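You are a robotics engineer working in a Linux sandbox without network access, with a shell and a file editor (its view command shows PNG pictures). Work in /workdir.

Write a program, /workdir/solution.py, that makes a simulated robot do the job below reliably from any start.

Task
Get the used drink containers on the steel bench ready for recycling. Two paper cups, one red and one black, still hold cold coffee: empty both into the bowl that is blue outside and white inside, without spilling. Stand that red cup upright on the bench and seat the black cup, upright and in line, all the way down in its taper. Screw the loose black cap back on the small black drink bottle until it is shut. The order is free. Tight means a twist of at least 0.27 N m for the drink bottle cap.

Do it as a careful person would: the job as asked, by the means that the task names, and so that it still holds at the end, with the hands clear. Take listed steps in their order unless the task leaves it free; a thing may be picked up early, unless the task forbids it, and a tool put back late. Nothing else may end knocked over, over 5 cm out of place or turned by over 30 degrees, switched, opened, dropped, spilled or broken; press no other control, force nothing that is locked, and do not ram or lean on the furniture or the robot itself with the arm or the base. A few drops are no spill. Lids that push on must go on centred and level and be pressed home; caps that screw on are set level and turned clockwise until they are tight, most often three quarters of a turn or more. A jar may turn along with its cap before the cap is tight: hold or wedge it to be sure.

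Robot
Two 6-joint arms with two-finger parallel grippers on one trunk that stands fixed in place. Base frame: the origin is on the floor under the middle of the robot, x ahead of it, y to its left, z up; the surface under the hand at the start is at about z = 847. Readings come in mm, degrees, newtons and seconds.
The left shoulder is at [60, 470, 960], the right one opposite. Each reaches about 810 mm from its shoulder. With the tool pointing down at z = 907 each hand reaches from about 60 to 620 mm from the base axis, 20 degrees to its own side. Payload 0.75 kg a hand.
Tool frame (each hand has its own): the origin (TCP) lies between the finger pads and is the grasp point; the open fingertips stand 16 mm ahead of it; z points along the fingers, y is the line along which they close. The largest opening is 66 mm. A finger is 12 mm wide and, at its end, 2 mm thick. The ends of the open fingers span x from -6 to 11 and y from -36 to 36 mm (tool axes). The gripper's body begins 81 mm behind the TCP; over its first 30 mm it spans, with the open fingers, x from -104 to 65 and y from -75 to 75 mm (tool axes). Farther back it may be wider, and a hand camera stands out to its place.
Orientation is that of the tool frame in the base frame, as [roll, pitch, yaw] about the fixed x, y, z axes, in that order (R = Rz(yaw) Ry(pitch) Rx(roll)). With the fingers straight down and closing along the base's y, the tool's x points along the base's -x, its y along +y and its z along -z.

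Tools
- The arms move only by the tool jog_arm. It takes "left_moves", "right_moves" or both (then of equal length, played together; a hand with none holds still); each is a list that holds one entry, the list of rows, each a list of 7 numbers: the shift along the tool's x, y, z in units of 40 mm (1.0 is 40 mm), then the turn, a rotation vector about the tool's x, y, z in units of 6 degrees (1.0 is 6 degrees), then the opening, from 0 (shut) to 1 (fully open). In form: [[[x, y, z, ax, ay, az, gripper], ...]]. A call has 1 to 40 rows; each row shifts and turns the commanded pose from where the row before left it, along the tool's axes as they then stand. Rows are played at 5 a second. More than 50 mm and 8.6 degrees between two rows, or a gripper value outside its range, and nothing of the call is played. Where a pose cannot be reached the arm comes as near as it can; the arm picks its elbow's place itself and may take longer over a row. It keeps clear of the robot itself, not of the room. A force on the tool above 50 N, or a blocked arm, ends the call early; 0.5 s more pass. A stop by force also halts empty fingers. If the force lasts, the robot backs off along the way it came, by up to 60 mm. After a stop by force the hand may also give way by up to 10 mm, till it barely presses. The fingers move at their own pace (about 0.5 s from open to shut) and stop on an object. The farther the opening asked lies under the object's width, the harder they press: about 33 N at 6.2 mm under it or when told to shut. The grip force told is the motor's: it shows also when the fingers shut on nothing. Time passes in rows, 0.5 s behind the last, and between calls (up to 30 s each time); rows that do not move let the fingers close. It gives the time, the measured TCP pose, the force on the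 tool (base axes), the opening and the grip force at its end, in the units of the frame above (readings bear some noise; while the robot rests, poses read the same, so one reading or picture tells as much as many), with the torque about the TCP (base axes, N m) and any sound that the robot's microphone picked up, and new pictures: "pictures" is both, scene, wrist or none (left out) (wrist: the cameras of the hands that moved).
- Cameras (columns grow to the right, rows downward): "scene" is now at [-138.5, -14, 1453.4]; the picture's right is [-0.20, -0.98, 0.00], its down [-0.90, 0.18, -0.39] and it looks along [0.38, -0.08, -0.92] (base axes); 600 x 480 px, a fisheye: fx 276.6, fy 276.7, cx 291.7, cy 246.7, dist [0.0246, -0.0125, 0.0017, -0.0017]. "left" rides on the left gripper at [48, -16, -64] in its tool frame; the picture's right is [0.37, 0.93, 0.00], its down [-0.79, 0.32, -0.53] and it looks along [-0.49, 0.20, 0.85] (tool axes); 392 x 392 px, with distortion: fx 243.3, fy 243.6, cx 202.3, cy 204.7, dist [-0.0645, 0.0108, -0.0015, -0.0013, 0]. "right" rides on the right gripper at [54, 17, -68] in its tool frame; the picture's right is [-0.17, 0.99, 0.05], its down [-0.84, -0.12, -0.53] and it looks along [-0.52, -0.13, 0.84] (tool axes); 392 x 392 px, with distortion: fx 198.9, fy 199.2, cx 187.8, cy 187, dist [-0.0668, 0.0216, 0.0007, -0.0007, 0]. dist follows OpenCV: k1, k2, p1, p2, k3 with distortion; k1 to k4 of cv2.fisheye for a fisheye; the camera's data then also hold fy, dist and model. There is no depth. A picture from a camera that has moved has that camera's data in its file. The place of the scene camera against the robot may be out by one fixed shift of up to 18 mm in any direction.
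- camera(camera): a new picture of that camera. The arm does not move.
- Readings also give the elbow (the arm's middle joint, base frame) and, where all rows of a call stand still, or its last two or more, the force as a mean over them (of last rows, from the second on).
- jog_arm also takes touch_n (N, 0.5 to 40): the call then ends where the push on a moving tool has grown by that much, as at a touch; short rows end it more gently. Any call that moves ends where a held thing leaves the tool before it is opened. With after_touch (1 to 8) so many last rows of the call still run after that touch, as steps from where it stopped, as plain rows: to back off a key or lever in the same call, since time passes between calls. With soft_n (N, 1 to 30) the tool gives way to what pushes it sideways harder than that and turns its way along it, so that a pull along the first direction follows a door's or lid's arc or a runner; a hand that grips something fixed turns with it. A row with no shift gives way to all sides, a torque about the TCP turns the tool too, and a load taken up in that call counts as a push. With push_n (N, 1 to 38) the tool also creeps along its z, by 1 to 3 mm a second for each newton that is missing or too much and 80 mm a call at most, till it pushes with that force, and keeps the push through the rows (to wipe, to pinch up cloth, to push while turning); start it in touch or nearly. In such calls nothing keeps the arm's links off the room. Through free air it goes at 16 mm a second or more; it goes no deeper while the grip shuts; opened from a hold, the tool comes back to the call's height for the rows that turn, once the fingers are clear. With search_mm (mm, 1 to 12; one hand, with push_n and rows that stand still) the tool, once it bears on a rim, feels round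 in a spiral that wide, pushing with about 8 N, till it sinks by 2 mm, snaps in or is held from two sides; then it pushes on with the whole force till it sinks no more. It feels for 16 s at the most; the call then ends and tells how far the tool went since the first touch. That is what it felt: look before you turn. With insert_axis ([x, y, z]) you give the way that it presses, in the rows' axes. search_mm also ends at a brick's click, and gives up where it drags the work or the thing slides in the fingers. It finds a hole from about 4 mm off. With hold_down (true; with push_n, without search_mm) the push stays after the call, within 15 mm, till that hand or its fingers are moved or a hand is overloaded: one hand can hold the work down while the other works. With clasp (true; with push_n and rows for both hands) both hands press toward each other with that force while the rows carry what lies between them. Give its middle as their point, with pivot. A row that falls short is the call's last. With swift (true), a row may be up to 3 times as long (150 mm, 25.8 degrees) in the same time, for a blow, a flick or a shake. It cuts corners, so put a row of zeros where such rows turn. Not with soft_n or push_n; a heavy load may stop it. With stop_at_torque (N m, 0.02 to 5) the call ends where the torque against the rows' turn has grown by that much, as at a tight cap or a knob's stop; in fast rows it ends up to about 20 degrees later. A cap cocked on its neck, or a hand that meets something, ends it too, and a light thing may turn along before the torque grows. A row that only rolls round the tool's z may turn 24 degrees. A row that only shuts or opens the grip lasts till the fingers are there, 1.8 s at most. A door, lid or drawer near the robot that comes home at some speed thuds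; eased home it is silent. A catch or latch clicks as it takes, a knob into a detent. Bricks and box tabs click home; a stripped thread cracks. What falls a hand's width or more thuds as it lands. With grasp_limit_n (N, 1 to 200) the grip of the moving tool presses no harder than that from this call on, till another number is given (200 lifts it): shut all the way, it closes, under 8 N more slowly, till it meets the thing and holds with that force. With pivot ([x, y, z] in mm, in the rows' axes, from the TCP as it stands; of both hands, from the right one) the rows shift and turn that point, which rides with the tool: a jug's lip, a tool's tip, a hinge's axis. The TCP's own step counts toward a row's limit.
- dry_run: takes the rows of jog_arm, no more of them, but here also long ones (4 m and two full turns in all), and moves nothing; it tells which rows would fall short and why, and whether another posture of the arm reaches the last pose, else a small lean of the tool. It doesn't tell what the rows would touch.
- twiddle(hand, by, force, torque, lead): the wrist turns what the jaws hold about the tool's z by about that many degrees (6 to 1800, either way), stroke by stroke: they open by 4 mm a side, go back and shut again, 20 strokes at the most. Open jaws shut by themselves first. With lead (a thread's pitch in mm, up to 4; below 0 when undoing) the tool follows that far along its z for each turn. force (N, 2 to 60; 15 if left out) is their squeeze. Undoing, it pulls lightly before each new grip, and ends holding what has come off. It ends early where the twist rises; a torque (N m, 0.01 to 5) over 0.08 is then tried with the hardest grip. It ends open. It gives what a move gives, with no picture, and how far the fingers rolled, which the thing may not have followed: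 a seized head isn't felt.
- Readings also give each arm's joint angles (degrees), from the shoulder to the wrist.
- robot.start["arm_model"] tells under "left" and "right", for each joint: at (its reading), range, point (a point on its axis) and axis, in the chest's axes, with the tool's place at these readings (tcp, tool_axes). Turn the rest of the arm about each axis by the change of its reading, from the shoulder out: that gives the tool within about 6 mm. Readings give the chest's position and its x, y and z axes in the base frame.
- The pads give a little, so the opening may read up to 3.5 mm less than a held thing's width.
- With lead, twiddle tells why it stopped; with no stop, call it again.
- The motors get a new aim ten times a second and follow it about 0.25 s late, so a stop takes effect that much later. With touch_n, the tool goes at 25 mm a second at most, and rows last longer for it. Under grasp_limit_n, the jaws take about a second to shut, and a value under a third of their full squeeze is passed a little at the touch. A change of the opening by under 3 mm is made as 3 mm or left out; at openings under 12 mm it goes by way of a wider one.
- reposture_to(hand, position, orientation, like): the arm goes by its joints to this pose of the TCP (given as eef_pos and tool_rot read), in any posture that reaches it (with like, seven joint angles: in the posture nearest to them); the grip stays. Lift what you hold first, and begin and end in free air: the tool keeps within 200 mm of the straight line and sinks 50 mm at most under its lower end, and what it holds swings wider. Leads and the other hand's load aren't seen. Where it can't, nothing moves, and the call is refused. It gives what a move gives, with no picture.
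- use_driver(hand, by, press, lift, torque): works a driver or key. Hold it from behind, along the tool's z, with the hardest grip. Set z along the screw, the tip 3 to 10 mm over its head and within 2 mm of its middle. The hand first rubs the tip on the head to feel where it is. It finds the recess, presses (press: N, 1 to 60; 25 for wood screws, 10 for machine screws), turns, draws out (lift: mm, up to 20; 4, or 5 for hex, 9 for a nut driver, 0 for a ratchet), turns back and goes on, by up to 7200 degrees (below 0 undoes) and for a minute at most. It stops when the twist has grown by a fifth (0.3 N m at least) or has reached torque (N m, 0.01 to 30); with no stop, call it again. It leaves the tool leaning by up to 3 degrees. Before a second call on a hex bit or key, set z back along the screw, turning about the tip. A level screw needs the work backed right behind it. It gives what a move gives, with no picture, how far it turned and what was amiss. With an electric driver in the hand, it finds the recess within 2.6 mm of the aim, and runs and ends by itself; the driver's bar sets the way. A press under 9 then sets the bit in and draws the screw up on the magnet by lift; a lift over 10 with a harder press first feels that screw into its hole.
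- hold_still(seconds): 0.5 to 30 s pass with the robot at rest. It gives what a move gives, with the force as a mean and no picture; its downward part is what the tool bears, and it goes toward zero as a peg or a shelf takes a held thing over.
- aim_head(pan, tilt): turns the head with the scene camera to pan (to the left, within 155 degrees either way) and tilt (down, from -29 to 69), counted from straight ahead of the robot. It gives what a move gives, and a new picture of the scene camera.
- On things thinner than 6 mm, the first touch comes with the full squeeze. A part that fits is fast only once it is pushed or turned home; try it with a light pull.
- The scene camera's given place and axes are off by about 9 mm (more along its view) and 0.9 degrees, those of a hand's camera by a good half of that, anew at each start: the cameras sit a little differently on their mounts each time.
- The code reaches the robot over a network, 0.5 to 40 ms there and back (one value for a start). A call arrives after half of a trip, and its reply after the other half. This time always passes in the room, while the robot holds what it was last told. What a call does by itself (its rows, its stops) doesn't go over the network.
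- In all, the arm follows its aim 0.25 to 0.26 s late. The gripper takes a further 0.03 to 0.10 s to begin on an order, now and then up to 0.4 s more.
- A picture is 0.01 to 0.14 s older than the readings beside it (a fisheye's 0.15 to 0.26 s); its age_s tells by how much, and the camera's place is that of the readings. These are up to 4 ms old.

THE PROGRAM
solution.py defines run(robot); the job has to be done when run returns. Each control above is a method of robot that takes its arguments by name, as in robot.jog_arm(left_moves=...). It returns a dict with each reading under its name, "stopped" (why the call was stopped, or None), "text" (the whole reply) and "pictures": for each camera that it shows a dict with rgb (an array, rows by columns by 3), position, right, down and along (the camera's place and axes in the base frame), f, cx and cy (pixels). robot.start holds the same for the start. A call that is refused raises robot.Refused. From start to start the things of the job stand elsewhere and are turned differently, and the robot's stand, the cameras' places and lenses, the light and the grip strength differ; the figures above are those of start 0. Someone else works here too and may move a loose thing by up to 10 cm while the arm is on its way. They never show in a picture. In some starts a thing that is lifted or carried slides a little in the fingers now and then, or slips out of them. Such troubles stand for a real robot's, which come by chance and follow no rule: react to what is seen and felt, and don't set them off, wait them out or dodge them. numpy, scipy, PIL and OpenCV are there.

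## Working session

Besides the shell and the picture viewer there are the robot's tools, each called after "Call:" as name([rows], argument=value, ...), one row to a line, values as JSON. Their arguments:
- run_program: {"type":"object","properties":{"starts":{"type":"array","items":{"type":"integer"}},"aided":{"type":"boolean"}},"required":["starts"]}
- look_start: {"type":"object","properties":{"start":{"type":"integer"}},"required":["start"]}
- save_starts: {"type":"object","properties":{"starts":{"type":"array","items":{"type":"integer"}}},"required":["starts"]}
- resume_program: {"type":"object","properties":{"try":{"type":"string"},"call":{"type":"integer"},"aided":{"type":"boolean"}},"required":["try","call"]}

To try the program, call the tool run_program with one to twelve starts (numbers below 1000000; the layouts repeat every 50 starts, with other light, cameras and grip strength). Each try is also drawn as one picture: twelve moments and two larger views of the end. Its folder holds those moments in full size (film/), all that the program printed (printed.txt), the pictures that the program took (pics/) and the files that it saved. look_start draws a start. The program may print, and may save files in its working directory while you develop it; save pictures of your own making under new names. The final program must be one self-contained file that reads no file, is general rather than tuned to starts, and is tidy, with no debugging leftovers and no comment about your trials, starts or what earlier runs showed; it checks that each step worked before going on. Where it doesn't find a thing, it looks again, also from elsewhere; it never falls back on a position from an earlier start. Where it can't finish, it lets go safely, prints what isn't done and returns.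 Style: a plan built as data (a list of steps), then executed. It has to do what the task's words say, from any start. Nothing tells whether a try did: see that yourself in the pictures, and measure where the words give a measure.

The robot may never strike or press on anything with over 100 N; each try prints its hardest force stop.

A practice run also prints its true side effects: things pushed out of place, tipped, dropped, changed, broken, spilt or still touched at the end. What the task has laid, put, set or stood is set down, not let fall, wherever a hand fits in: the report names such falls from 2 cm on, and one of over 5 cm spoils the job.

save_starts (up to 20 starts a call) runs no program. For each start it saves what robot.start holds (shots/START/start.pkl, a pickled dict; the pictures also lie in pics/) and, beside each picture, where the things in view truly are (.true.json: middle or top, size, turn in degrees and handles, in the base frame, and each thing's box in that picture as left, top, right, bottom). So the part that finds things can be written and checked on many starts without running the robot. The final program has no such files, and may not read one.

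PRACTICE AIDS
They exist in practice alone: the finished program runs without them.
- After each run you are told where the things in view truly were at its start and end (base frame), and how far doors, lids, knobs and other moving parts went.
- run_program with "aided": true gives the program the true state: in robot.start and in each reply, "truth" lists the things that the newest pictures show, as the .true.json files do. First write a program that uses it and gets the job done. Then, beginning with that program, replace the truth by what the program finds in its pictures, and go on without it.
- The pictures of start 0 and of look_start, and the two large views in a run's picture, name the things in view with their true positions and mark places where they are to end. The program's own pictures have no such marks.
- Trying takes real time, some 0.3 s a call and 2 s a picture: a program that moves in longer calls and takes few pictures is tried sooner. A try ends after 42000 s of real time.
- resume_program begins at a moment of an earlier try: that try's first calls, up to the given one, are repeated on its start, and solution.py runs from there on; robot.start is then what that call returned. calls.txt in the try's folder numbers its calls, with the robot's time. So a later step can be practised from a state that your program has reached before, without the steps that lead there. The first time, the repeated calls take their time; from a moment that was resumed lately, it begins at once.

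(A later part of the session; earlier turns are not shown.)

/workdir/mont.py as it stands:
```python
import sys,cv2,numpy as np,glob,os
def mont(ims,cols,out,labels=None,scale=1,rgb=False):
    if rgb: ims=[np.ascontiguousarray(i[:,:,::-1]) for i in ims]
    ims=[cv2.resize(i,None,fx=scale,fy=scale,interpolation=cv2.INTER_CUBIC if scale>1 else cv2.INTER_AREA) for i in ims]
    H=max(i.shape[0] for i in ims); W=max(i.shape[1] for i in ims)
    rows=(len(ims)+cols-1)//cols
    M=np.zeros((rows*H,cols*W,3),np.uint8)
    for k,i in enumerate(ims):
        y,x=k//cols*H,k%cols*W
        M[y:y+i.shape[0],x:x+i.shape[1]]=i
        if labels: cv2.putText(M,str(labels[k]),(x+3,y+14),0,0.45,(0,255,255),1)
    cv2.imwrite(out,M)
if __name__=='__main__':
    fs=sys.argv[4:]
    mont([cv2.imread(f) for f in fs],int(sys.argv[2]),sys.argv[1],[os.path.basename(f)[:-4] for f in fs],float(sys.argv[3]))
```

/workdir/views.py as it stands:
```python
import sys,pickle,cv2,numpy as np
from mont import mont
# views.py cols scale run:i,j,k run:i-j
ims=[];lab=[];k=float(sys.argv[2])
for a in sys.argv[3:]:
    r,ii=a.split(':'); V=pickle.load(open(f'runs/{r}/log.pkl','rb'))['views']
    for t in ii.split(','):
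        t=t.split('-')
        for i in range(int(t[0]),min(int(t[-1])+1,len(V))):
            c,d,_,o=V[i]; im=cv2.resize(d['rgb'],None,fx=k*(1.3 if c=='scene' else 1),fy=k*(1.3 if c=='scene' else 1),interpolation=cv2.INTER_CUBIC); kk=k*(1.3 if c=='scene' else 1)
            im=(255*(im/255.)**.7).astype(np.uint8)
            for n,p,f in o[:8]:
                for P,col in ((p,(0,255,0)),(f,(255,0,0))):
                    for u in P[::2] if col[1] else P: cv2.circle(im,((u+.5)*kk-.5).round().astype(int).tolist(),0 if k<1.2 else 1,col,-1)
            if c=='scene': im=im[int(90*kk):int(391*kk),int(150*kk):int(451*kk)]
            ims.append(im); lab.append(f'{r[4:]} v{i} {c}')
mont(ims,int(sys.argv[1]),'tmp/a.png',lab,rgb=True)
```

View /workdir/tmp/a.png

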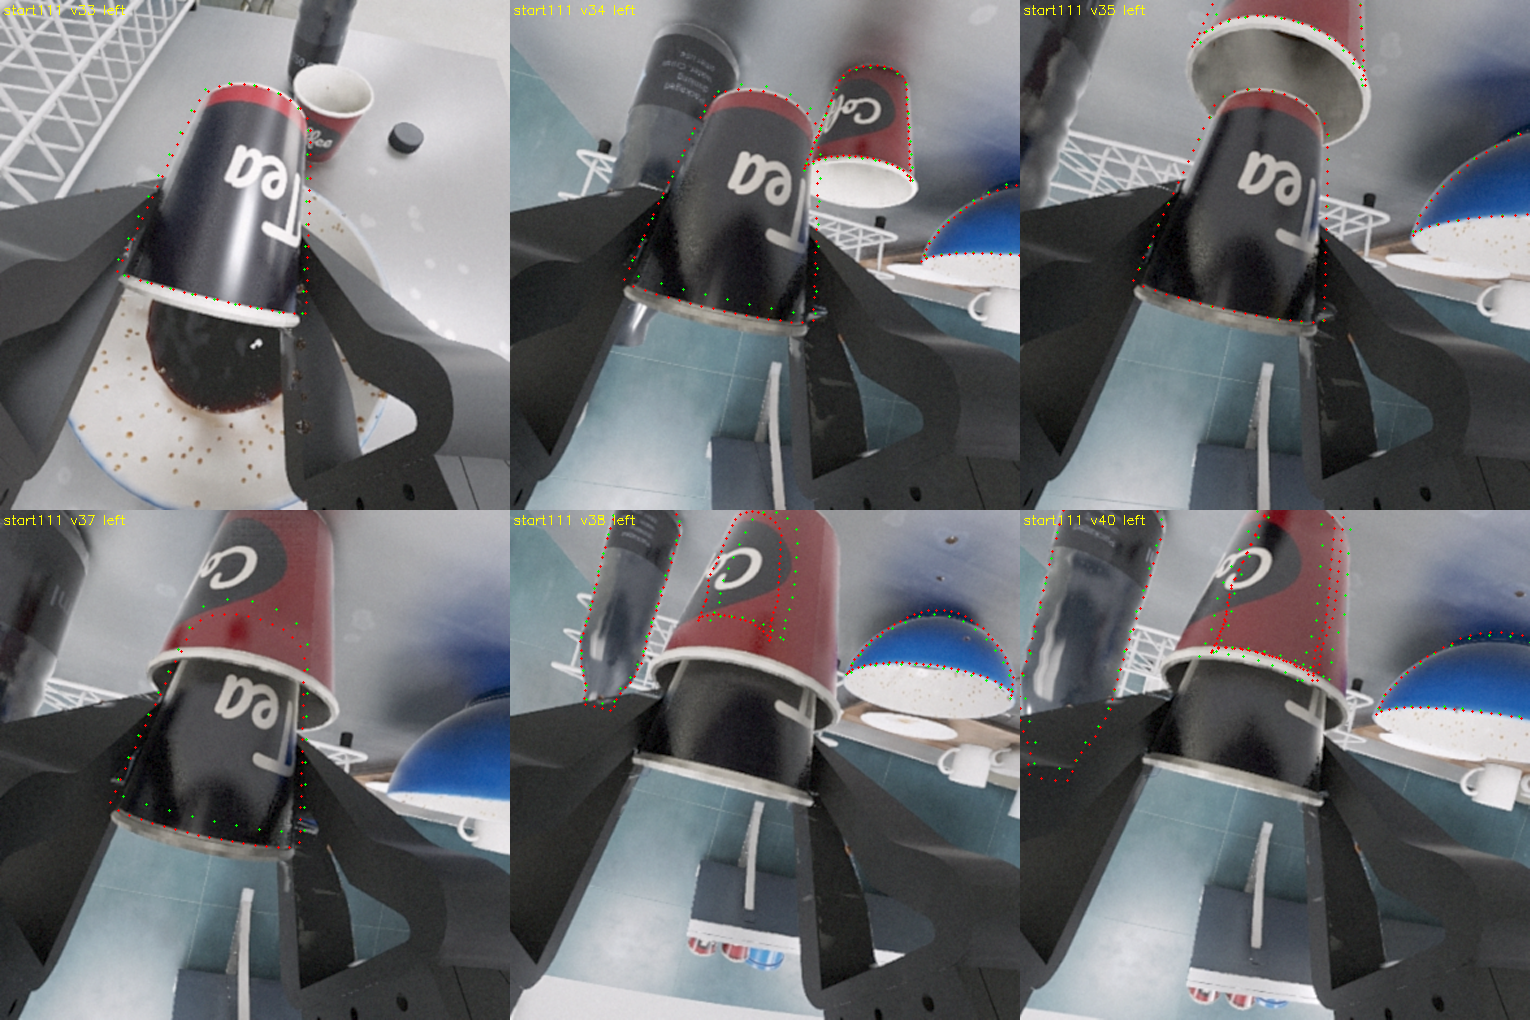

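```bash
cd /workdir && for r in runs/04[356]_* runs/03[0134]_*; do grep -A3 " nested" $r/out.txt | awk -v r=${r#runs/} '/nested/{n=$0} /gap/{match($0,/gap [0-9.]+/); print r, n, substr($0,RSTART,RLENGTH)}' ; done | sed 's/  */ /g; s/_start/:/; s/nested//' | awk '{printf "%s | ", $0; if (NR%4==0) print ""}'; echo; cat src/d_motion.py | sed -n 130,274p
```

```text
043:108  [-0.5 -0.4 4.0] gap 65.90 | 043:112  [ 1.5 -0.5 0.6] gap 66.00 | 043:114  [ 1.0 -2.0 7.9] gap 42.90 | 043:114  [ 1.1 -1.2 6.0] gap 65.80 | 
043:116  [ 0.9 -0.0 1.1] gap 65.90 | 043:120  [-0.7 -0.6 2.1] gap 65.90 | 043:127  [ 0.3 -0.4 2.5] gap 65.90 | 043:128  [-0.8 -0.4 2.0] gap 37.80 | 
043:128  [0.8 1.0 1.1] gap 65.80 | 043:129  [-1.3 1.3 1.8] gap 65.40 | 043:130  [ 0.3 -0.8 1.6] gap 65.70 | 043:159  [ 0.1 0.2 -1.1] gap 66.00 | 
043:84  [-1.2 -0.8 1.1] gap 66.00 | 043:85  [0.2 0.1 0.5] gap 65.80 | 045:104  [0.2 0.6 2.0] gap 66.00 | 045:107  [-0.6 -0.1 -0.4] gap 65.80 | 
045:109  [ 1.3 -1.8 2.8] gap 66.10 | 045:113  [ 0.4 0.8 -0.0] gap 65.60 | 045:114  [ 0.1 -0.2 -0.1] gap 65.40 | 045:121  [ 0.0 -0.3 3.6] gap 66.00 | 
045:124  [ 0.2 -1.2 -0.3] gap 38.20 | 045:124  [-0.4 -1.7 0.9] gap 65.50 | 045:126  [ 0.2 -1.0 3.1] gap 38.90 | 045:126  [ 0.4 0.6 -0.6] gap 66.00 | 
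045:136  [-0.4 0.7 0.1] gap 65.40 | 045:137  [ 0.4 -0.7 0.8] gap 65.80 | 045:158  [ 1.2 -0.2 0.9] gap 65.50 | 045:164  [1.5 0.8 2.1] gap 65.80 | 
046:100  [ 0.9 -0.2 -0.2] gap 65.90 | 046:102  [-2.1 0.3 0.8] gap 65.80 | 046:107  [-0.6 -0.3 -0.2] gap 65.50 | 046:111  [-1.5 -1.2 -2.1] gap 45.00 | 
046:113  [-1.8 2.9 1.8] gap 66.00 | 046:115  [-0.9 -0.9 0.6] gap 65.90 | 046:117  [ 0.8 -0.5 1.6] gap 66.10 | 046:120  [-2.2 -0.4 0.3] gap 65.90 | 
046:121  [ 0.3 -1.8 3.9] gap 40.30 | 046:121  [ 0.2 -0.4 3.2] gap 65.80 | 046:132  [-0.3 -0.2 -0.3] gap 66.00 | 046:157  [ 0.5 -0.8 1.0] gap 65.50 | 
046:207  [ 0.4 -0.6 0.5] gap 65.90 | 030:18  [-0.1 -0.5 2.6] gap 66.00 | 030:19  [-0.5 1.0 1.2] gap 66.00 | 030:23  [ 0.4 -0.6 -2.3] gap 65.90 | 
030:24  [ 0.8 -1.1 4.1] gap 65.90 | 030:25  [0.3 0.4 3.1] gap 65.90 | 030:26  [1.0 0.1 4.5] gap 66.00 | 030:36  [0.4 0.4 1.1] gap 65.90 | 
030:37  [-0.1 -1.9 -0.6] gap 66.00 | 030:38  [-0.1 -0.4 0.5] gap 66.00 | 030:39  [-0.9 -0.0 2.1] gap 37.80 | 030:39  [ 0.1 0.1 -0.1] gap 65.80 | 
030:52  [ 0.8 0.8 -0.4] gap 65.90 | 030:58  [ 0.4 -0.8 2.0] gap 66.10 | 031:0  [ 1.1 -0.3 -1.3] gap 65.50 | 031:20  [-1.0 -0.7 0.3] gap 65.60 | 
031:28  [ 1.1 -0.7 1.2] gap 66.00 | 031:29  [-2.1 -1.7 0.5] gap 66.00 | 031:33  [ 0.5 -1.4 2.7] gap 65.80 | 031:34  [ 0.0 -0.7 -1.2] gap 65.90 | 
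031:55  [-0.8 -0.4 -1.7] gap 66.00 | 031:57  [-0.9 -1.0 3.2] gap 65.70 | 031:59  [ 0.2 -0.3 2.6] gap 65.90 | 031:61  [ 0.7 0.1 -0.9] gap 65.80 | 
031:64  [-2.3 1.3 2.7] gap 65.80 | 031:71  [-0.9 -1.3 1.7] gap 65.60 | 033:34  [-0.6 -0.9 1.3] gap 65.50 | 033:35  [ 1.0 -1.4 3.4] gap 66.00 | 
033:51  [-0.1 0.1 2.1] gap 65.80 | 033:57  [-0.8 0.1 1.3] gap 65.70 | 033:58  [0.8 0.4 2.5] gap 66.10 | 033:59  [ 0.9 -0.1 1.6] gap 65.90 | 
033:60  [0.7 0.2 1.0] gap 65.80 | 033:63  [1.4 0.3 3.8] gap 65.30 | 033:65  [-1.5 -1.5 0.9] gap 66.00 | 033:66  [0.6 0.7 0.8] gap 65.60 | 
033:72  [ 0.7 0.2 -0.4] gap 65.80 | 033:82  [-0.3 -0.8 0.8] gap 65.70 | 034:105  [ 0.3 -1.2 -0.5] gap 66.00 | 034:109  [-0.8 -2.6 0.3] gap 66.10 | 
034:34  [2.0 0.4 3.3] gap 65.90 | 034:35  [ 1.5 -0.2 2.7] gap 65.50 | 034:53  [-0.8 -0.8 -0.2] gap 66.00 | 034:54  [-1.3 -1.5 2.8] gap 65.90 | 
034:56  [0.8 0.0 1.4] gap 65.50 | 034:62  [-2.1 -0.5 -1.2] gap 65.80 | 034:67  [ 0.3 0.5 -1.2] gap 65.80 | 034:77  [ 0.7 -1.1 1.4] gap 65.80 | 
034:80  [-0.4 0.2 0.2] gap 65.80 | 034:81  [-0.2 0.6 1.5] gap 65.60 | 
    wrist_reach = np.linalg.norm(flat(links(hand, q)[1] - shoulder(hand)))
    return np.where(sense > 0, [0.1, -0.15, -0.05, 0.15, 0.05, 0.15],
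                    [-0.1, -wrist_reach / 205, -0.75, -0.15, -0.25, -0.15])


def rows_between(a, b, opening):
    distance, angle = a.apart(b)
    count = int(max(distance / 48, angle / 8.3)) + 1
    poses = [a.toward(b, part) for part in np.linspace(0, 1, count + 1)]
    steps = [before.inverse() @ after for before, after in zip(poses, poses[1:])]
    return [np.r_[step.p / 40, turn_vector(step.R) / 6, opening].tolist() for step in steps]


class Arm:
    """Moves one arm so that its tool truly gets to the poses that are asked."""

    def __init__(self, rig, hand):
        self.rig, self.world, self.hand = rig, rig.world, hand
        self.command, self.opening = self.reading.pose, 1.0
        self.sense, self.trim = np.ones(6), np.zeros(6)
        self.engaged = None

    @property
    def reading(self):
        return self.world.readings[self.hand]

    @property
    def pose(self):
        return self.world.tool(self.hand)

    @property
    def wound(self):
        """How far the last joint is turned, clockwise as seen along the fingers."""
        return -SIDE[self.hand] * self.reading.joints[5]

    @property
    def scrapes(self):
        """Whether the bench pushes on the tips of the open fingers."""
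        tips = self.pose(finger_corners(self.reading.gap, 1, [0]))[:, 2].min()
        return self.hand not in self.world.held and self.reading.squeeze > 1 and tips < self.world.bench + 5

    def reset_command(self):
        """Make the commanded pose a known one again. The arm must be in free air."""
        pose, like = self.reading.pose, solve_joints(self.hand, self.reading.pose)
        with contextlib.suppress(self.rig.robot.Refused):
            self.rig.call("reposture_to", hand=self.hand, position=pose.p.tolist(), like=np.insert(like, 2, 0).tolist(),
                          orientation=Rotation.from_matrix(pose.R).as_euler("xyz", degrees=True).tolist())
            self.command, self.trim = pose, np.zeros(6)

    def play(self, rows, **options):
        """Play rows; gives the reply if they were cut short. A stop makes both arms aim at where they are."""
        for begin in range(0, len(rows), 40):
            reply = self.rig.call("jog_arm", **{f"{self.hand}_moves": [rows[begin:begin + 40]]}, **options)
            cut_short = reply["stopped"] or "out of reach" in reply["text"]
            for arm in self.rig.arms.values():
                if reply["stopped"] or cut_short and arm is self:
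                    arm.command = arm.reading.pose
            self.rig.check_loads()
            if cut_short:
                return reply
        return None

    def aim(self, path, **options):
        """Go through joint angles, a row for each."""
        rows, last = [], self.reading.joints
        for q in path:
            self.sense = np.where(np.abs(q - last) > 0.06, np.sign(q - last), self.sense)
            command = links(self.hand, q + self.trim + friction_lead(self.hand, q, self.sense))[2]
            rows += rows_between(self.command, command, self.opening)
            self.command, last = command, q
        return self.play(rows, **options)

    def drive(self, path, pace, **options):
        """Follow joint angles at about this many mm a row, easing in and out."""
        path = np.vstack([self.reading.joints, path])
        poses = [links(self.hand, q)[2] for q in path]
        steps = [max(*np.multiply(a.apart(b), (1, 4)), 2 * np.abs(turned).max(), 1e-6)
                 for a, b, turned in zip(poses, poses[1:], np.diff(path, axis=0))]
        run = np.r_[0, np.cumsum(steps)]
        speeds = np.convolve(np.ones(int(run[-1] / pace) + 1), np.ones(3 if run[-1] > 2 * pace else 1))
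        stops = run[-1] * np.cumsum(speeds) / speeds.sum()
        return self.aim(np.column_stack([np.interp(stops, run, q) for q in path.T]), **options)

    def path_through(self, poses):
        path = [self.world.joints_for(self.hand, pose) for pose in poses]
        if any(q is None for q in path):
            raise Trouble(f"the {self.hand} arm can't reach far enough")
        return path

    def slide(self, *goals, pace=CREEP, **options):
        """Go straight from pose to pose."""
        poses = [pose for a, b in zip((self.pose,) + goals, goals) for pose in straight(a, b)[1:]]
        return self.drive(self.path_through(poses), pace, **options)

    def travel(self, goal):
        """Go to a pose round whatever is in the way."""
        for pace in (GENTLE if self.hand in self.world.held else BRISK, GENTLE, CREEP):
            path = Planner(self.world, self.hand).route(self.pose, goal)
            if path is None:
                raise Trouble(f"there is no free way for the {self.hand} arm")
            self.trim *= 0.5
            if not self.drive(path, pace):
                return
        raise Trouble(f"the {self.hand} arm is held up")

    def move_to(self, goal, within=1.3):
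        """Go straight to a pose near by, and work off what friction leaves of the move."""
        start = self.pose
        self.slide(goal)
        for corrections in range(8):
            if self.scrapes:
                goal, self.trim = goal.shifted(Z * (self.pose.p[2] + 2 - goal.p[2])), np.zeros(6)
                self.slide(goal)
            distance, angle = self.pose.apart(goal)
            trace("settle", self.hand, self.pose.p - goal.p, angle, self.trim)  # DEV
            if max(distance, angle) < within:
                break
            if corrections >= 2 and distance > 6.5:
                self.world.blocked.append(goal)
                self.trim = np.zeros(6)
                self.slide(start)
                raise Trouble(f"something is in the way of the {self.hand} hand")
            miss = self.path_through([goal])[0] - self.reading.joints
            miss *= np.abs(miss) > FINE
            gain = np.where(np.sign(miss) == self.sense, 0.7, 0.4)
            self.trim = np.clip(self.trim + np.clip(gain * miss, -0.6, 0.6), -1.5, 1.5)
            self.aim([self.reading.joints + miss])

    def bear_down(self, depth):
        """Press on what holds the tool up by aiming so far under it, and let off all other strain."""
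        self.trim = np.zeros(6)
        self.slide(self.pose.shifted(-Z * depth))

    def set_gap(self, gap, **options):
        self.opening = float(np.clip(gap / FULL_GAP, 0, 1))
        self.play([[0.0] * 6 + [self.opening]] * 2, **options)

    def roll(self, angle, about, sink=0.0, step=8.0, **options):
        """Turn about a line along the tool's z, and follow that line by sink."""
        count = int(np.ceil(abs(angle) / step))
        rest = upright([0, 0, 0])
        row = rest.turned(turn(Z * angle / count), about).shifted(Z * sink / count)
        for _ in range(count):
            self.command = self.command @ row
        return self.play(rows_between(rest, row, self.opening) * count, **options)
```

```bash
cd /workdir && n=$(grep -n "Trouble" runs/046_start113/out.txt | head -1 | cut -d: -f1); sed -n "$((n-28)),$((n+50))p" runs/046_start113/out.txt | grep -v -E "settle" | sed 's/  */ /g' | cut -c1-125
```

```text
 c24 t46 w56/11 r 5r z955.2 F [3.8 0.4 6.0] gap 66.00 0.10 
 c25 picture v11 right
 sight v11 right red cup ag 0.85 seen 1.00 chi 0 [-0.1 1.0 -1.3 -0.4 -0.0 -0.6] 
 sight v11 right black cup ag 0.96 seen 0.71 chi 1 [ 0.3 0.2 -2.3 -1.4 0.2 -0.4] 
 c26 t48 w59/11 r 10r z927.8 F [3.6 1.0 6.5] gap 66.00 0.10 
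 c27 picture v12 right
 sight v12 right red cup ag 0.91 seen 1.00 chi 0 [-0.1 -0.6 -0.1 0.1 -0.1 -0.8] 
 sight v12 right black cup ag 0.93 seen 0.50 chi 1 [-0.6 -0.2 0.9 1.5 -0.4 -0.9] 
 c28 t51 w62/11 r 10r z899.8 F [ 0.4 -1.4 6.1] gap 66.00 0.00 
 c29 picture v13 right
 sight v13 right red cup ag 0.89 seen 0.91 chi 1 [ 0.3 1.0 -1.8 0.7 -0.1 0.5] 
 c30 t52 w63/11 r 1r z898.1 F [12.5 10.2 -5.2] gap 66.00 0.00 
 c31 t52 w64/11 r 1r z899.1 F [-2.3 -0.6 -9.5] gap 66.00 0.10 
 c32 t53 w65/11 r 1r z900.7 F [-0.6 0.4 -8.9] gap 66.00 0.10 
 c33 t55 w67/11 r 2r {'grasp_limit_n': 5} z902.8 F [ 2.3 0.4 -0.7] gap 45.20 8.20 
 c34 t57 w69/11 r 5r z912.4 F [ -3.3 -0.7 -10.3] gap 43.20 2.30 
 c35 picture v14 right
 sight v14 right red cup ag 0.96 seen 0.60 chi -0 [ 1.3 0.5 0.6 -0.4 0.5 0.4] 
 pour right 1.23 [ 2.4 1.0 58.0 3.0]
 c36 t66 w84/12 r 40r z977.8 F [ -6.1 -14.3 -3.1] gap 43.20 3.10 
 c37 t69 w87/12 r 8r z976.6 F [ -6.2 -15.9 -3.9] gap 43.20 3.10 
 c38 picture v15 right
 sight v15 right red cup ag 0.71 seen 0.53 chi -5 [ -7.1 -2.2 -7.2 2.1 -29.8 -1.8] 
 Trouble the right hand can't pour into the bowl
 put red cup 0.06 [301.1 -59.2 857.0]
 c39 picture v16 scene
 sight v16 scene bottle ag 0.97 seen 1.00 chi 0 [ 0.4 0.3 0.0 -0.1 -0.1 0.1] 
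 sight v16 scene black cup ag 0.84 seen 1.00 chi 0 [-0.5 0.7 1.5 -0.8 0.0 -0.0] 
 sight v16 scene cap ag 1.00 seen 0.94 chi 1 [ 0.5 -0.1 0.3 -1.8 -1.8 2.0] 
 c40 t77 w104/13 r 34r z907.8 F [-11.3 -13.7 -1.7] gap 43.20 2.50 
 c41 picture v17 right
 sight v17 right red cup ag 0.66 seen 0.51 chi -0 [ 0.2 0.3 0.9 -0.2 -1.1 0.0] 
 c42 picture v18 scene
 sight v18 scene bowl ag 0.79 seen 0.53 chi 3 [-3.8 -7.2 2.9 5.4 0.2 -0.1] 
 sight v18 scene bottle ag 0.96 seen 0.69 chi 1 [-0.2 1.9 0.2 -3.3 -0.9 1.0] 
 sight v18 scene black cup ag 0.84 seen 1.00 chi 0 [-0.4 0.7 1.4 -0.8 -0.0 -0.0] 
 c43 t80 w110/14 r 5r z900.0 F [-5.7 -5.6 5.2] gap 42.00 3.20 
 c44 t80 w111/14 r 1r z899.0 F [2.3 4.4 9.2] gap 42.00 3.00 
 c45 t81 w112/14 r 1r z896.0 F [2.1 2.9 8.9] gap 42.00 3.10 
 c46 t82 w114/14 r 1r z895.0 F [2.3 4.6 7.5] gap 40.80 2.90 
 c47 t83 w115/14 r 1r z894.7 F [-4.1 -7.9 4.0] gap 40.80 2.20 
 c48 t84 w116/14 r 1r z894.7 F [ -9.4 -15.1 0.7] gap 40.80 2.90 
 c49 t84 w118/14 r 1r z894.6 F [ -9.2 -15.6 1.6] gap 40.80 2.30 
 c50 t85 w119/14 r 1r z894.9 F [-1.0 -4.1 -5.6] gap 40.80 2.50 
 c51 t86 w120/14 r 1r z894.7 F [ 6.7 10.1 -4.8] gap 40.80 2.40 
 c52 t87 w121/14 r 1r z893.0 F [1.5 3.9 9.6] gap 40.80 3.00 
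 touch 4 2.99
 c53 t88 w122/14 r 2r z891.6 F [2.0 3.2 9.8] gap 39.60 3.80 
 touch 7 4.39
 c54 t88 w124/14 r 2r z889.4 F [2.8 4.8 9.0] gap 39.60 3.30 
 touch 10 6.59
 c55 t90 w144/14 r 2r z888.9 F [-1.3 -2.4 -1.9] gap 66.00 0.20 
 c56 t92 w150/14 r 8r z958.8 F [-2.4 -0.7 -9.7] gap 66.00 0.20 
 c57 picture v19 right
 sight v19 right red cup ag 0.28 seen 1.00 chi 5 [ 1.3 6.1 -1.1 -0.9 -1.5 -2.1] MISS
 sight v19 right black cup ag 0.95 seen 1.00 chi 0 [-0.6 -0.2 -1.5 -0.1 -0.1 -0.2] 
 c58 picture v20 scene
 sight v20 scene red cup ag 0.53 seen 0.69 chi 3 [-6.3 -2.8 1.2 -1.9 2.6 -2.9] MISS
 sight v20 scene red cup ag 0.54 seen 0.68 chi 10 [ 0.2 -29.0 6.4 -1.2 2.9 -3.3] MISS
 Trouble the red cup isn't standing where it was set down
 c59 t97 w157/14 r 21r z1157.5 F [ 3.3 0.2 -5.1] gap 66.00 0.00 
 c60 t98 w157/14 reposture_to r 0r {'hand': 'right', 'position': [312.8, -470.1, 1157.5], 'like': [-1.0001481887495056, -18.4
STEP 60 empty the red cup
 c61 picture v21 scene
 sight v21 scene bowl ag 0.86 seen 1.00 chi 0 [-0.4 -0.2 -3.0 0.6 -0.0 0.0] 
 sight v21 scene bottle ag 0.97 seen 1.00 chi 0 [ 0.3 0.2 0.2 -0.1 -0.2 0.2] 
```

```bash
cd /workdir && cat src/c_world.py
```

```text
# ---------------------------------------------------------------- what is known

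@dataclass
class Reading:
    pose: Pose
    joints: np.ndarray
    gap: float
    squeeze: float = 0.0
    twist: float = 0.0


def read_arms(reply):
    def read(hand):
        roll, pitch, yaw = reply[f"{hand}_tool_rot"]
        pose = Pose(np.array(reply[f"{hand}_eef_pos"]), turn(Z * yaw) @ turn(Y * pitch) @ turn(X * roll))
        return Reading(pose, np.delete(reply[f"{hand}_joint angles"], 2), reply[f"{hand}_finger_gap"],
                       reply[f"{hand}_finger_force"], -pose.axis @ reply[f"{hand}_moment"])

    return {hand: read(hand) for hand in HANDS}


SLACK = np.array([0.18, 0.2, 0.2, 0.3, 0.3, 0.3])
DOUBTS = {"scene": [10] * 3 + [0.8] * 3, "bench": [8], **{name: [0, 0] for name in SHAPES},
          **{(hand, "joints"): [0.45] * 3 + [2.6] * 3 for hand in HANDS},
          **{(hand, "shift"): [9, 7, 5] for hand in HANDS},
          **{(hand, "slack"): SLACK for hand in HANDS}}
NOMINAL_BENCH = 850.0
FAIR_AGREEMENT, POOR_AGREEMENT = 0.55, 0.35
CLOSE_UP = 115.0
RACK_HEIGHT = 135.0


class World:
    """A Kalman filter over the errors of the scene camera and the arms, the bench's height and the things' places.

    An arm is off by a fixed angle in each joint, a fixed shift, and some slack that changes as it moves.
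    """

    def __init__(self, readings):
        ends = np.cumsum([len(doubt) for doubt in DOUBTS.values()])
        self.part = {key: slice(end - len(doubt), end) for (key, doubt), end in zip(DOUBTS.items(), ends)}
        self.P = np.diag(np.concatenate(list(DOUBTS.values())) ** 2.0)
        self.x = np.zeros(len(self.P))
        self.x[self.part["bench"]] = NOMINAL_BENCH
        self.readings, self.mounts, self.held = readings, {}, {}
        self.rack, self.blocked = np.r_[Z, 0][None], []
        self.shapes, self.standing, self.redness = dict(SHAPES), [], {name: [] for name in SHAPES}

    @property
    def bench(self):
        return self.x[self.part["bench"]][0]

    def place(self, name, x=None):
        x = self.x if x is None else x
        return np.r_[x[self.part[name]], x[self.part["bench"]]]

    def errors(self, hand, x=None):
        """By how much an arm's joints and its place are truly off their readings."""
        x = self.x if x is None else x
        return x[self.part[hand, "joints"]] + x[self.part[hand, "slack"]], x[self.part[hand, "shift"]]

    def tool(self, hand, readings=None, x=None):
        reading = (readings or self.readings)[hand]
        offsets, shift = self.errors(hand, x)
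        told, true = links(hand, reading.joints)[2], links(hand, reading.joints + offsets)[2]
        return (true @ told.inverse() @ reading.pose).shifted(shift)

    def joints_for(self, hand, pose):
        """The joint readings at which the tool truly has this pose, or None."""
        offsets, shift = self.errors(hand)
        q = solve_joints(hand, pose.shifted(-shift))
        return None if q is None else q - offsets

    def tool_at(self, hand, q):
        offsets, shift = self.errors(hand)
        return links(hand, q + offsets)[2].shifted(shift)

    def balls(self, hand, q, gap):
        offsets, shift = self.errors(hand)
        return arm_balls(hand, *links(hand, q + offsets), gap) + np.r_[shift, 0]

    def camera(self, view, x=None):
        if view.camera in HANDS:
            return self.tool(view.camera, view.readings, x) @ self.mounts[view.camera]
        error = (self.x if x is None else x)[self.part["scene"]]
        return view.told @ Pose(error[:3], turn(error[3:]))

    def fade(self, key, kept, doubt):
        """Keep only a share of what is known about a part of the state."""
        part = self.part[key]
        self.x[part] *= kept
        self.P[part] *= kept
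        self.P[:, part] *= kept
        self.P[part, part] += (1 - kept ** 2) * np.diag(np.square(doubt))

    def follow(self, readings):
        for hand in HANDS:
            moved = np.abs(readings[hand].joints - self.readings[hand].joints).max()
            self.fade((hand, "slack"), np.exp(-np.sqrt(moved / 40)), SLACK)
        self.readings = readings

    def put(self, name, place, doubt):
        self.fade(name, 0, [doubt] * 2)
        self.x[self.part[name]] = place[:2]
        self.standing = [other for other in SHAPES if other == name or other in self.standing]

    def loosen(self, name, doubt):
        """Allow for a thing having been nudged."""
        self.P[self.part[name], self.part[name]] += np.eye(2) * doubt ** 2

    def forget(self, name):
        self.standing = [other for other in self.standing if other != name]

    def stands_at(self, name, place):
        return name in self.standing and np.linalg.norm(self.place(name) - place) < 15

    def has_room(self, name, spot, margin=20):
        needed = self.shapes[name].radius + margin
        return all(np.linalg.norm(flat(spot - self.place(other))) > needed + self.shapes[other].radius
                   for other in self.standing if other != name)

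    def carrier(self, name):
        return next((hand for hand, load in self.held.items() if load[0] == name), None)

    def imagined(self, places):
        """This world with empty hands and some things elsewhere, or gone if their place is None."""
        other = copy.copy(self)
        other.x, other.P, other.held = self.x.copy(), self.P.copy(), {}
        for name, place in places.items():
            other.forget(name)
            if place is not None:
                other.put(name, place, 1.0)
        return other

    def mask(self, view, name=None, point=None):
        """The part of a picture in which nothing else hides what lies as far off as that point."""
        to_camera = self.camera(view).inverse()
        depth = np.inf if point is None else np.linalg.norm(to_camera(point))
        things = [(other, upright(self.place(other))) for other in self.standing]
        things += [(other, self.tool(hand, view.readings) @ grip) for hand, (other, grip) in self.held.items()]
        solids = [to_camera(pose(self.shapes[other].rings())) for other, pose in things
                  if other != name and np.linalg.norm(to_camera(pose(self.shapes[other].middle))) < depth]
        balls = []
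        for hand, reading in view.readings.items():
            tool = to_camera @ self.tool(hand, view.readings)
            solids += [tool(finger_corners(reading.gap, side, (0, 30, 50, 60, 70))) for side in (-1, 1)]
            if hand != view.camera:
                body = self.balls(hand, reading.joints, reading.gap)[FINGER_BALLS:]
                balls += [(c, r) for c, r in zip(to_camera(body[:, :3]), body[:, 3])
                          if depth > CLOSE_UP or np.linalg.norm(c) < depth]
        return view.open_mask(solids, balls)

    def sight(self, view, name):
        """Learn from a standing thing in a picture. Gives over 0 if it is seen, under 0 if missed, 0 if unclear."""
        shape = self.shapes[name]

        def expected(x):
            return self.camera(view, x).inverse() @ upright(self.place(name, x))

        def offset(other):
            return np.r_[other(shape.middle) - pose(shape.middle), np.degrees(np.cross(pose.axis, other.axis))]

        pose = expected(self.x)
        eye, middle = pose.inverse().p, pose(shape.middle)
        elevation = 90 - angle_between(eye, Z)
        if angle_between(middle, Z) > 60 or elevation > shape.steepest_view:
            return 0.0
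        mask = self.mask(view, name, self.place(name) + shape.middle)
        if sample(mask, view.pixels(pose(shape.outline(eye, 40)[0]))).mean() < 0.45:
            return 0.0
        J = np.column_stack([offset(expected(self.x + 0.01 * e)) / 0.01 for e in np.eye(len(self.x))])
        spread = J @ self.P @ J.T
        fit = fit_thing(view, mask, shape, pose, spread[:3, :3])
        suits, red = looks(view, mask, shape, fit.pose)
        noise = fit.covariance + np.diag([0.5 ** 2 + (0.002 * np.linalg.norm(middle)) ** 2] * 3 + [1.5 ** 2] * 3)
        noise[:3, :3] += 0.02 ** 2 * np.outer(middle, middle)
        noise *= 30 if elevation < shape.mirrored_under else shape.vagueness
        weight, miss = np.linalg.inv(spread + noise), offset(fit.pose)
        trace("sight", view, name, shape, fit, pose, mask, suits, red, miss, miss @ weight @ miss)  # DEV
        if suits and POOR_AGREEMENT < fit.agreement < FAIR_AGREEMENT and np.linalg.norm(middle) < 1.2 * CLOSE_UP:
            return 0.0
        if not suits or fit.agreement < FAIR_AGREEMENT or fit.seen < 0.35 or miss @ weight @ miss > 25:
            return -0.2
        gain = self.P @ J.T @ weight
        self.x, self.P = self.x + gain @ miss, self.P - gain @ J @ self.P
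        self.P = (self.P + self.P.T) / 2
        self.redness[name].append(red)
        return (fit.agreement - FAIR_AGREEMENT + 0.05) * fit.seen

    def sight_in_hand(self, view, name, grip):
        """How a thing sits in the fingers, from their camera's picture; None if it isn't seen there."""
        shape, mount = self.shapes[name], self.mounts[view.camera]
        if 90 - angle_between(grip.inverse()(mount.p), Z) < shape.mirrored_under:
            return None
        mask = self.mask(view, name, (self.tool(view.camera) @ grip)(shape.middle))
        best = FAIR_AGREEMENT, None
        for doubt, play, leans, favour in ((0.4, 0.3, [0], 0.15), (2.5, 1.0, [0], 0.0), (5.0, 1.0, shape.swings, -0.1)):
            for lean, give in itertools.product(leans, shape.gives):
                pose = mount.inverse() @ grip.turned(turn(Y * lean), Z)
                pinch = np.eye(3) - give * np.outer(grip.R[1], grip.R[1])
                fit = fit_thing(view, mask, shape, pose, np.eye(3) * doubt ** 2, pinch, play)
                if fit.seen > 0.2 and fit.agreement > max(FAIR_AGREEMENT, best[0] - favour):
                    best = fit.agreement + favour, mount @ fit.pose
                    chosen = fit, doubt  # DEV
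            if best[0] > 0.88:
                break
        trace("sight", view, name, shape, chosen[0], mount.inverse() @ grip, mask, True, 0, np.r_[best[1](shape.middle) - grip(shape.middle), turn_vector(swing(grip.axis, best[1].axis))], -chosen[1]) if best[1] else trace("UNSEEN in hand", name)  # DEV
        return best[1]

    def sight_mouth(self, view, near):
        """The place of the bottle whose open mouth a hand's camera sees from above; None if it doesn't."""
        camera, lip = self.camera(view), near + Z * (BOTTLE.height + 2)
        fit = fit_thing(view, self.mask(view, "bottle", lip), MOUTH, camera.inverse() @ upright(lip), np.eye(3) * 9)
        ray, drop = camera.R @ fit.pose.p, lip[2] - camera.p[2]
        trace("sight", view, "mouth", MOUTH, fit, camera.inverse() @ upright(lip), None, True, 0, camera(fit.pose.p) - lip, 0)  # DEV
        if fit.agreement < 0.7 or fit.seen < 0.4 or abs(ray[2] - drop) > 12:
            return None
        return near + flat(camera.p + ray * drop / ray[2] - lip)

    def rim_spacing(self, view):
        """How far the rims of the stacked cups lie apart, by the dark band between them; infinite if it isn't seen."""
        lower_rim = self.camera(view).inverse() @ upright(self.place("red cup") + Z * (CUP.height + 2))
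        mask = self.mask(view, "red cup", self.place("red cup") + CUP_STACK.middle)
        spacings = NESTED_CUP + np.arange(-6, 20, 2)
        bands = [replace(CUP, profile=((25.3, 0), (CUP.radius, spacing))) for spacing in spacings]
        scores = np.array([fit_thing(view, mask, band, lower_rim, np.eye(3) * 4, play=0.5).agreement for band in bands])
        return np.median(spacings[scores > scores.max() - 0.08]) if scores.max() > 0.62 else np.inf

    def shows_coffee(self, view, name):
        """Whether a picture from above shows a dark pool in the mouth of a standing cup."""
        shape, place = self.shapes[name], self.place(name)
        mouth = place + shape.surface(shape.height, np.arange(0, 2 * np.pi, 0.3)) * [0.75, 0.75, 1]
        shades = colours_within(view, self.mask(view, name, place), self.camera(view).inverse()(mouth))[:, RED]
        trace("coffee", len(shades), len(shades) and np.mean(shades < 0.35 * np.percentile(shades, 90)))  # DEV
        return len(shades) > 60 and np.mean(shades < 0.35 * np.percentile(shades, 90)) > 0.15

    def follow_up(self, name, views):
        """Whether a missed thing is found near by. If not, and the bench is bare where it stood, it is forgotten."""
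        place, radii = self.place(name), np.array([0.8, 1]) * self.shapes[name].radii[0]
        if self.find(name, views, place):
            return True
        if any(self.bareness(view, self.mask(view, name), place, radii) > 0.9 for view in views):
            self.forget(name)
        return False

    def bareness(self, view, mask, place, radii):
        """The share of these circles round a place that a picture shows as plain bench, of all that it shows."""
        radius, radians = grid(radii, np.arange(0, 2 * np.pi, 0.15)).T
        points = place + np.column_stack([radius * np.cos(radians), radius * np.sin(radians), 0 * radius])
        pixels = view.pixels(self.camera(view).inverse()(points))
        seen = sample(mask, pixels)
        return (sample(view.plain, pixels) * seen).sum() / max(seen.sum(), 0.3 * len(seen))

    def candidates(self, name, view, near):
        """Places where a picture shows the thing's outline, with plain bench round it and no other thing."""
        shape, mask, camera = self.shapes[name], self.mask(view, name), self.camera(view)
        region = (np.array([520, 0, self.bench]), (312, 480)) if near is None else (near, (96, 96))
        for place in search_bench(view, mask, shape, camera, *region):
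            room = min((np.linalg.norm(place - self.place(other)) - self.shapes[other].radii[0] - shape.radii[0]
                        for other in self.standing if other != name), default=0)
            beside = mask * view.open_mask([camera.inverse()(place + shape.rings())])
            free = 0 <= room < 400 and self.from_rack(place + Z * 40) > -20
            if free and self.bareness(view, beside, place, shape.radius + np.array([8, 16, 24])) > 0.5:
                yield place

    def find(self, name, views, near=None):
        """Search the pictures for a thing, and put it where they bear it out best."""
        best, tried = (0.18, None), []
        for view in views:
            for place in itertools.islice(self.candidates(name, view, near), 6):
                if any(np.linalg.norm(place - p) < 20 for p in tried):
                    continue
                tried.append(place)
                trial = copy.deepcopy(self)
                trial.put(name, place, 15.0)
                merit = sum(trial.sight(v, name) for v in sorted(views, key=lambda v: v is not view))
                trace("candidate", name, trial.place(name), merit)  # DEV
                if merit > best[0]:
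                    best = merit, trial
        if best[1]:
            vars(self).update(vars(best[1]))
        return best[1] is not None

    def find_rack(self, view):
        """Put planes round the wire dish rack, the one other tall thing within the arms' reach."""
        wires, to_camera = view.wirework(self.mask(view)), self.camera(view).inverse()
        cells = grid(np.arange(300, 1200, 6), np.arange(-700, 700, 6), [self.bench]).reshape(150, -1, 3)
        covered = np.min([sample(wires, view.pixels(to_camera(cells + Z * h))) for h in (16, 110)], axis=0) > 0.5
        if covered.sum() > 300:
            self.rack = ConvexHull(np.vstack([cells[covered], cells[covered] + Z * RACK_HEIGHT])).equations

    def from_rack(self, points):
        return (points @ self.rack[:, :3].T + self.rack[:, 3]).max(-1)

    def sort_cups(self):
        """Give the redder cup the name of the red one."""
        if np.mean(self.redness["red cup"]) < np.mean(self.redness["black cup"]):
            for table in (self.part, self.redness):
                table["red cup"], table["black cup"] = table["black cup"], table["red cup"]

    def learn_mount(self, hand, views):
        """Find where a hand's camera sits, from pictures of the open fingers before changing grounds."""
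        view = views[-1]
        told = view.readings[hand].pose.inverse() @ view.told
        fit = fit_mount(view, np.mean([v.planes[1] for v in views], axis=0), told, view.readings[hand].gap)
        trace("mount", hand, fit.agreement, fit.pose.inverse().p - told.p)  # DEV
        self.mounts[hand] = fit.pose.inverse() if fit.agreement > FAIR_AGREEMENT else told
```

```bash
cd /workdir && python3 views.py 3 1.3 046_start113:13,14,15,17,19,20
```

```text
(no output)
```

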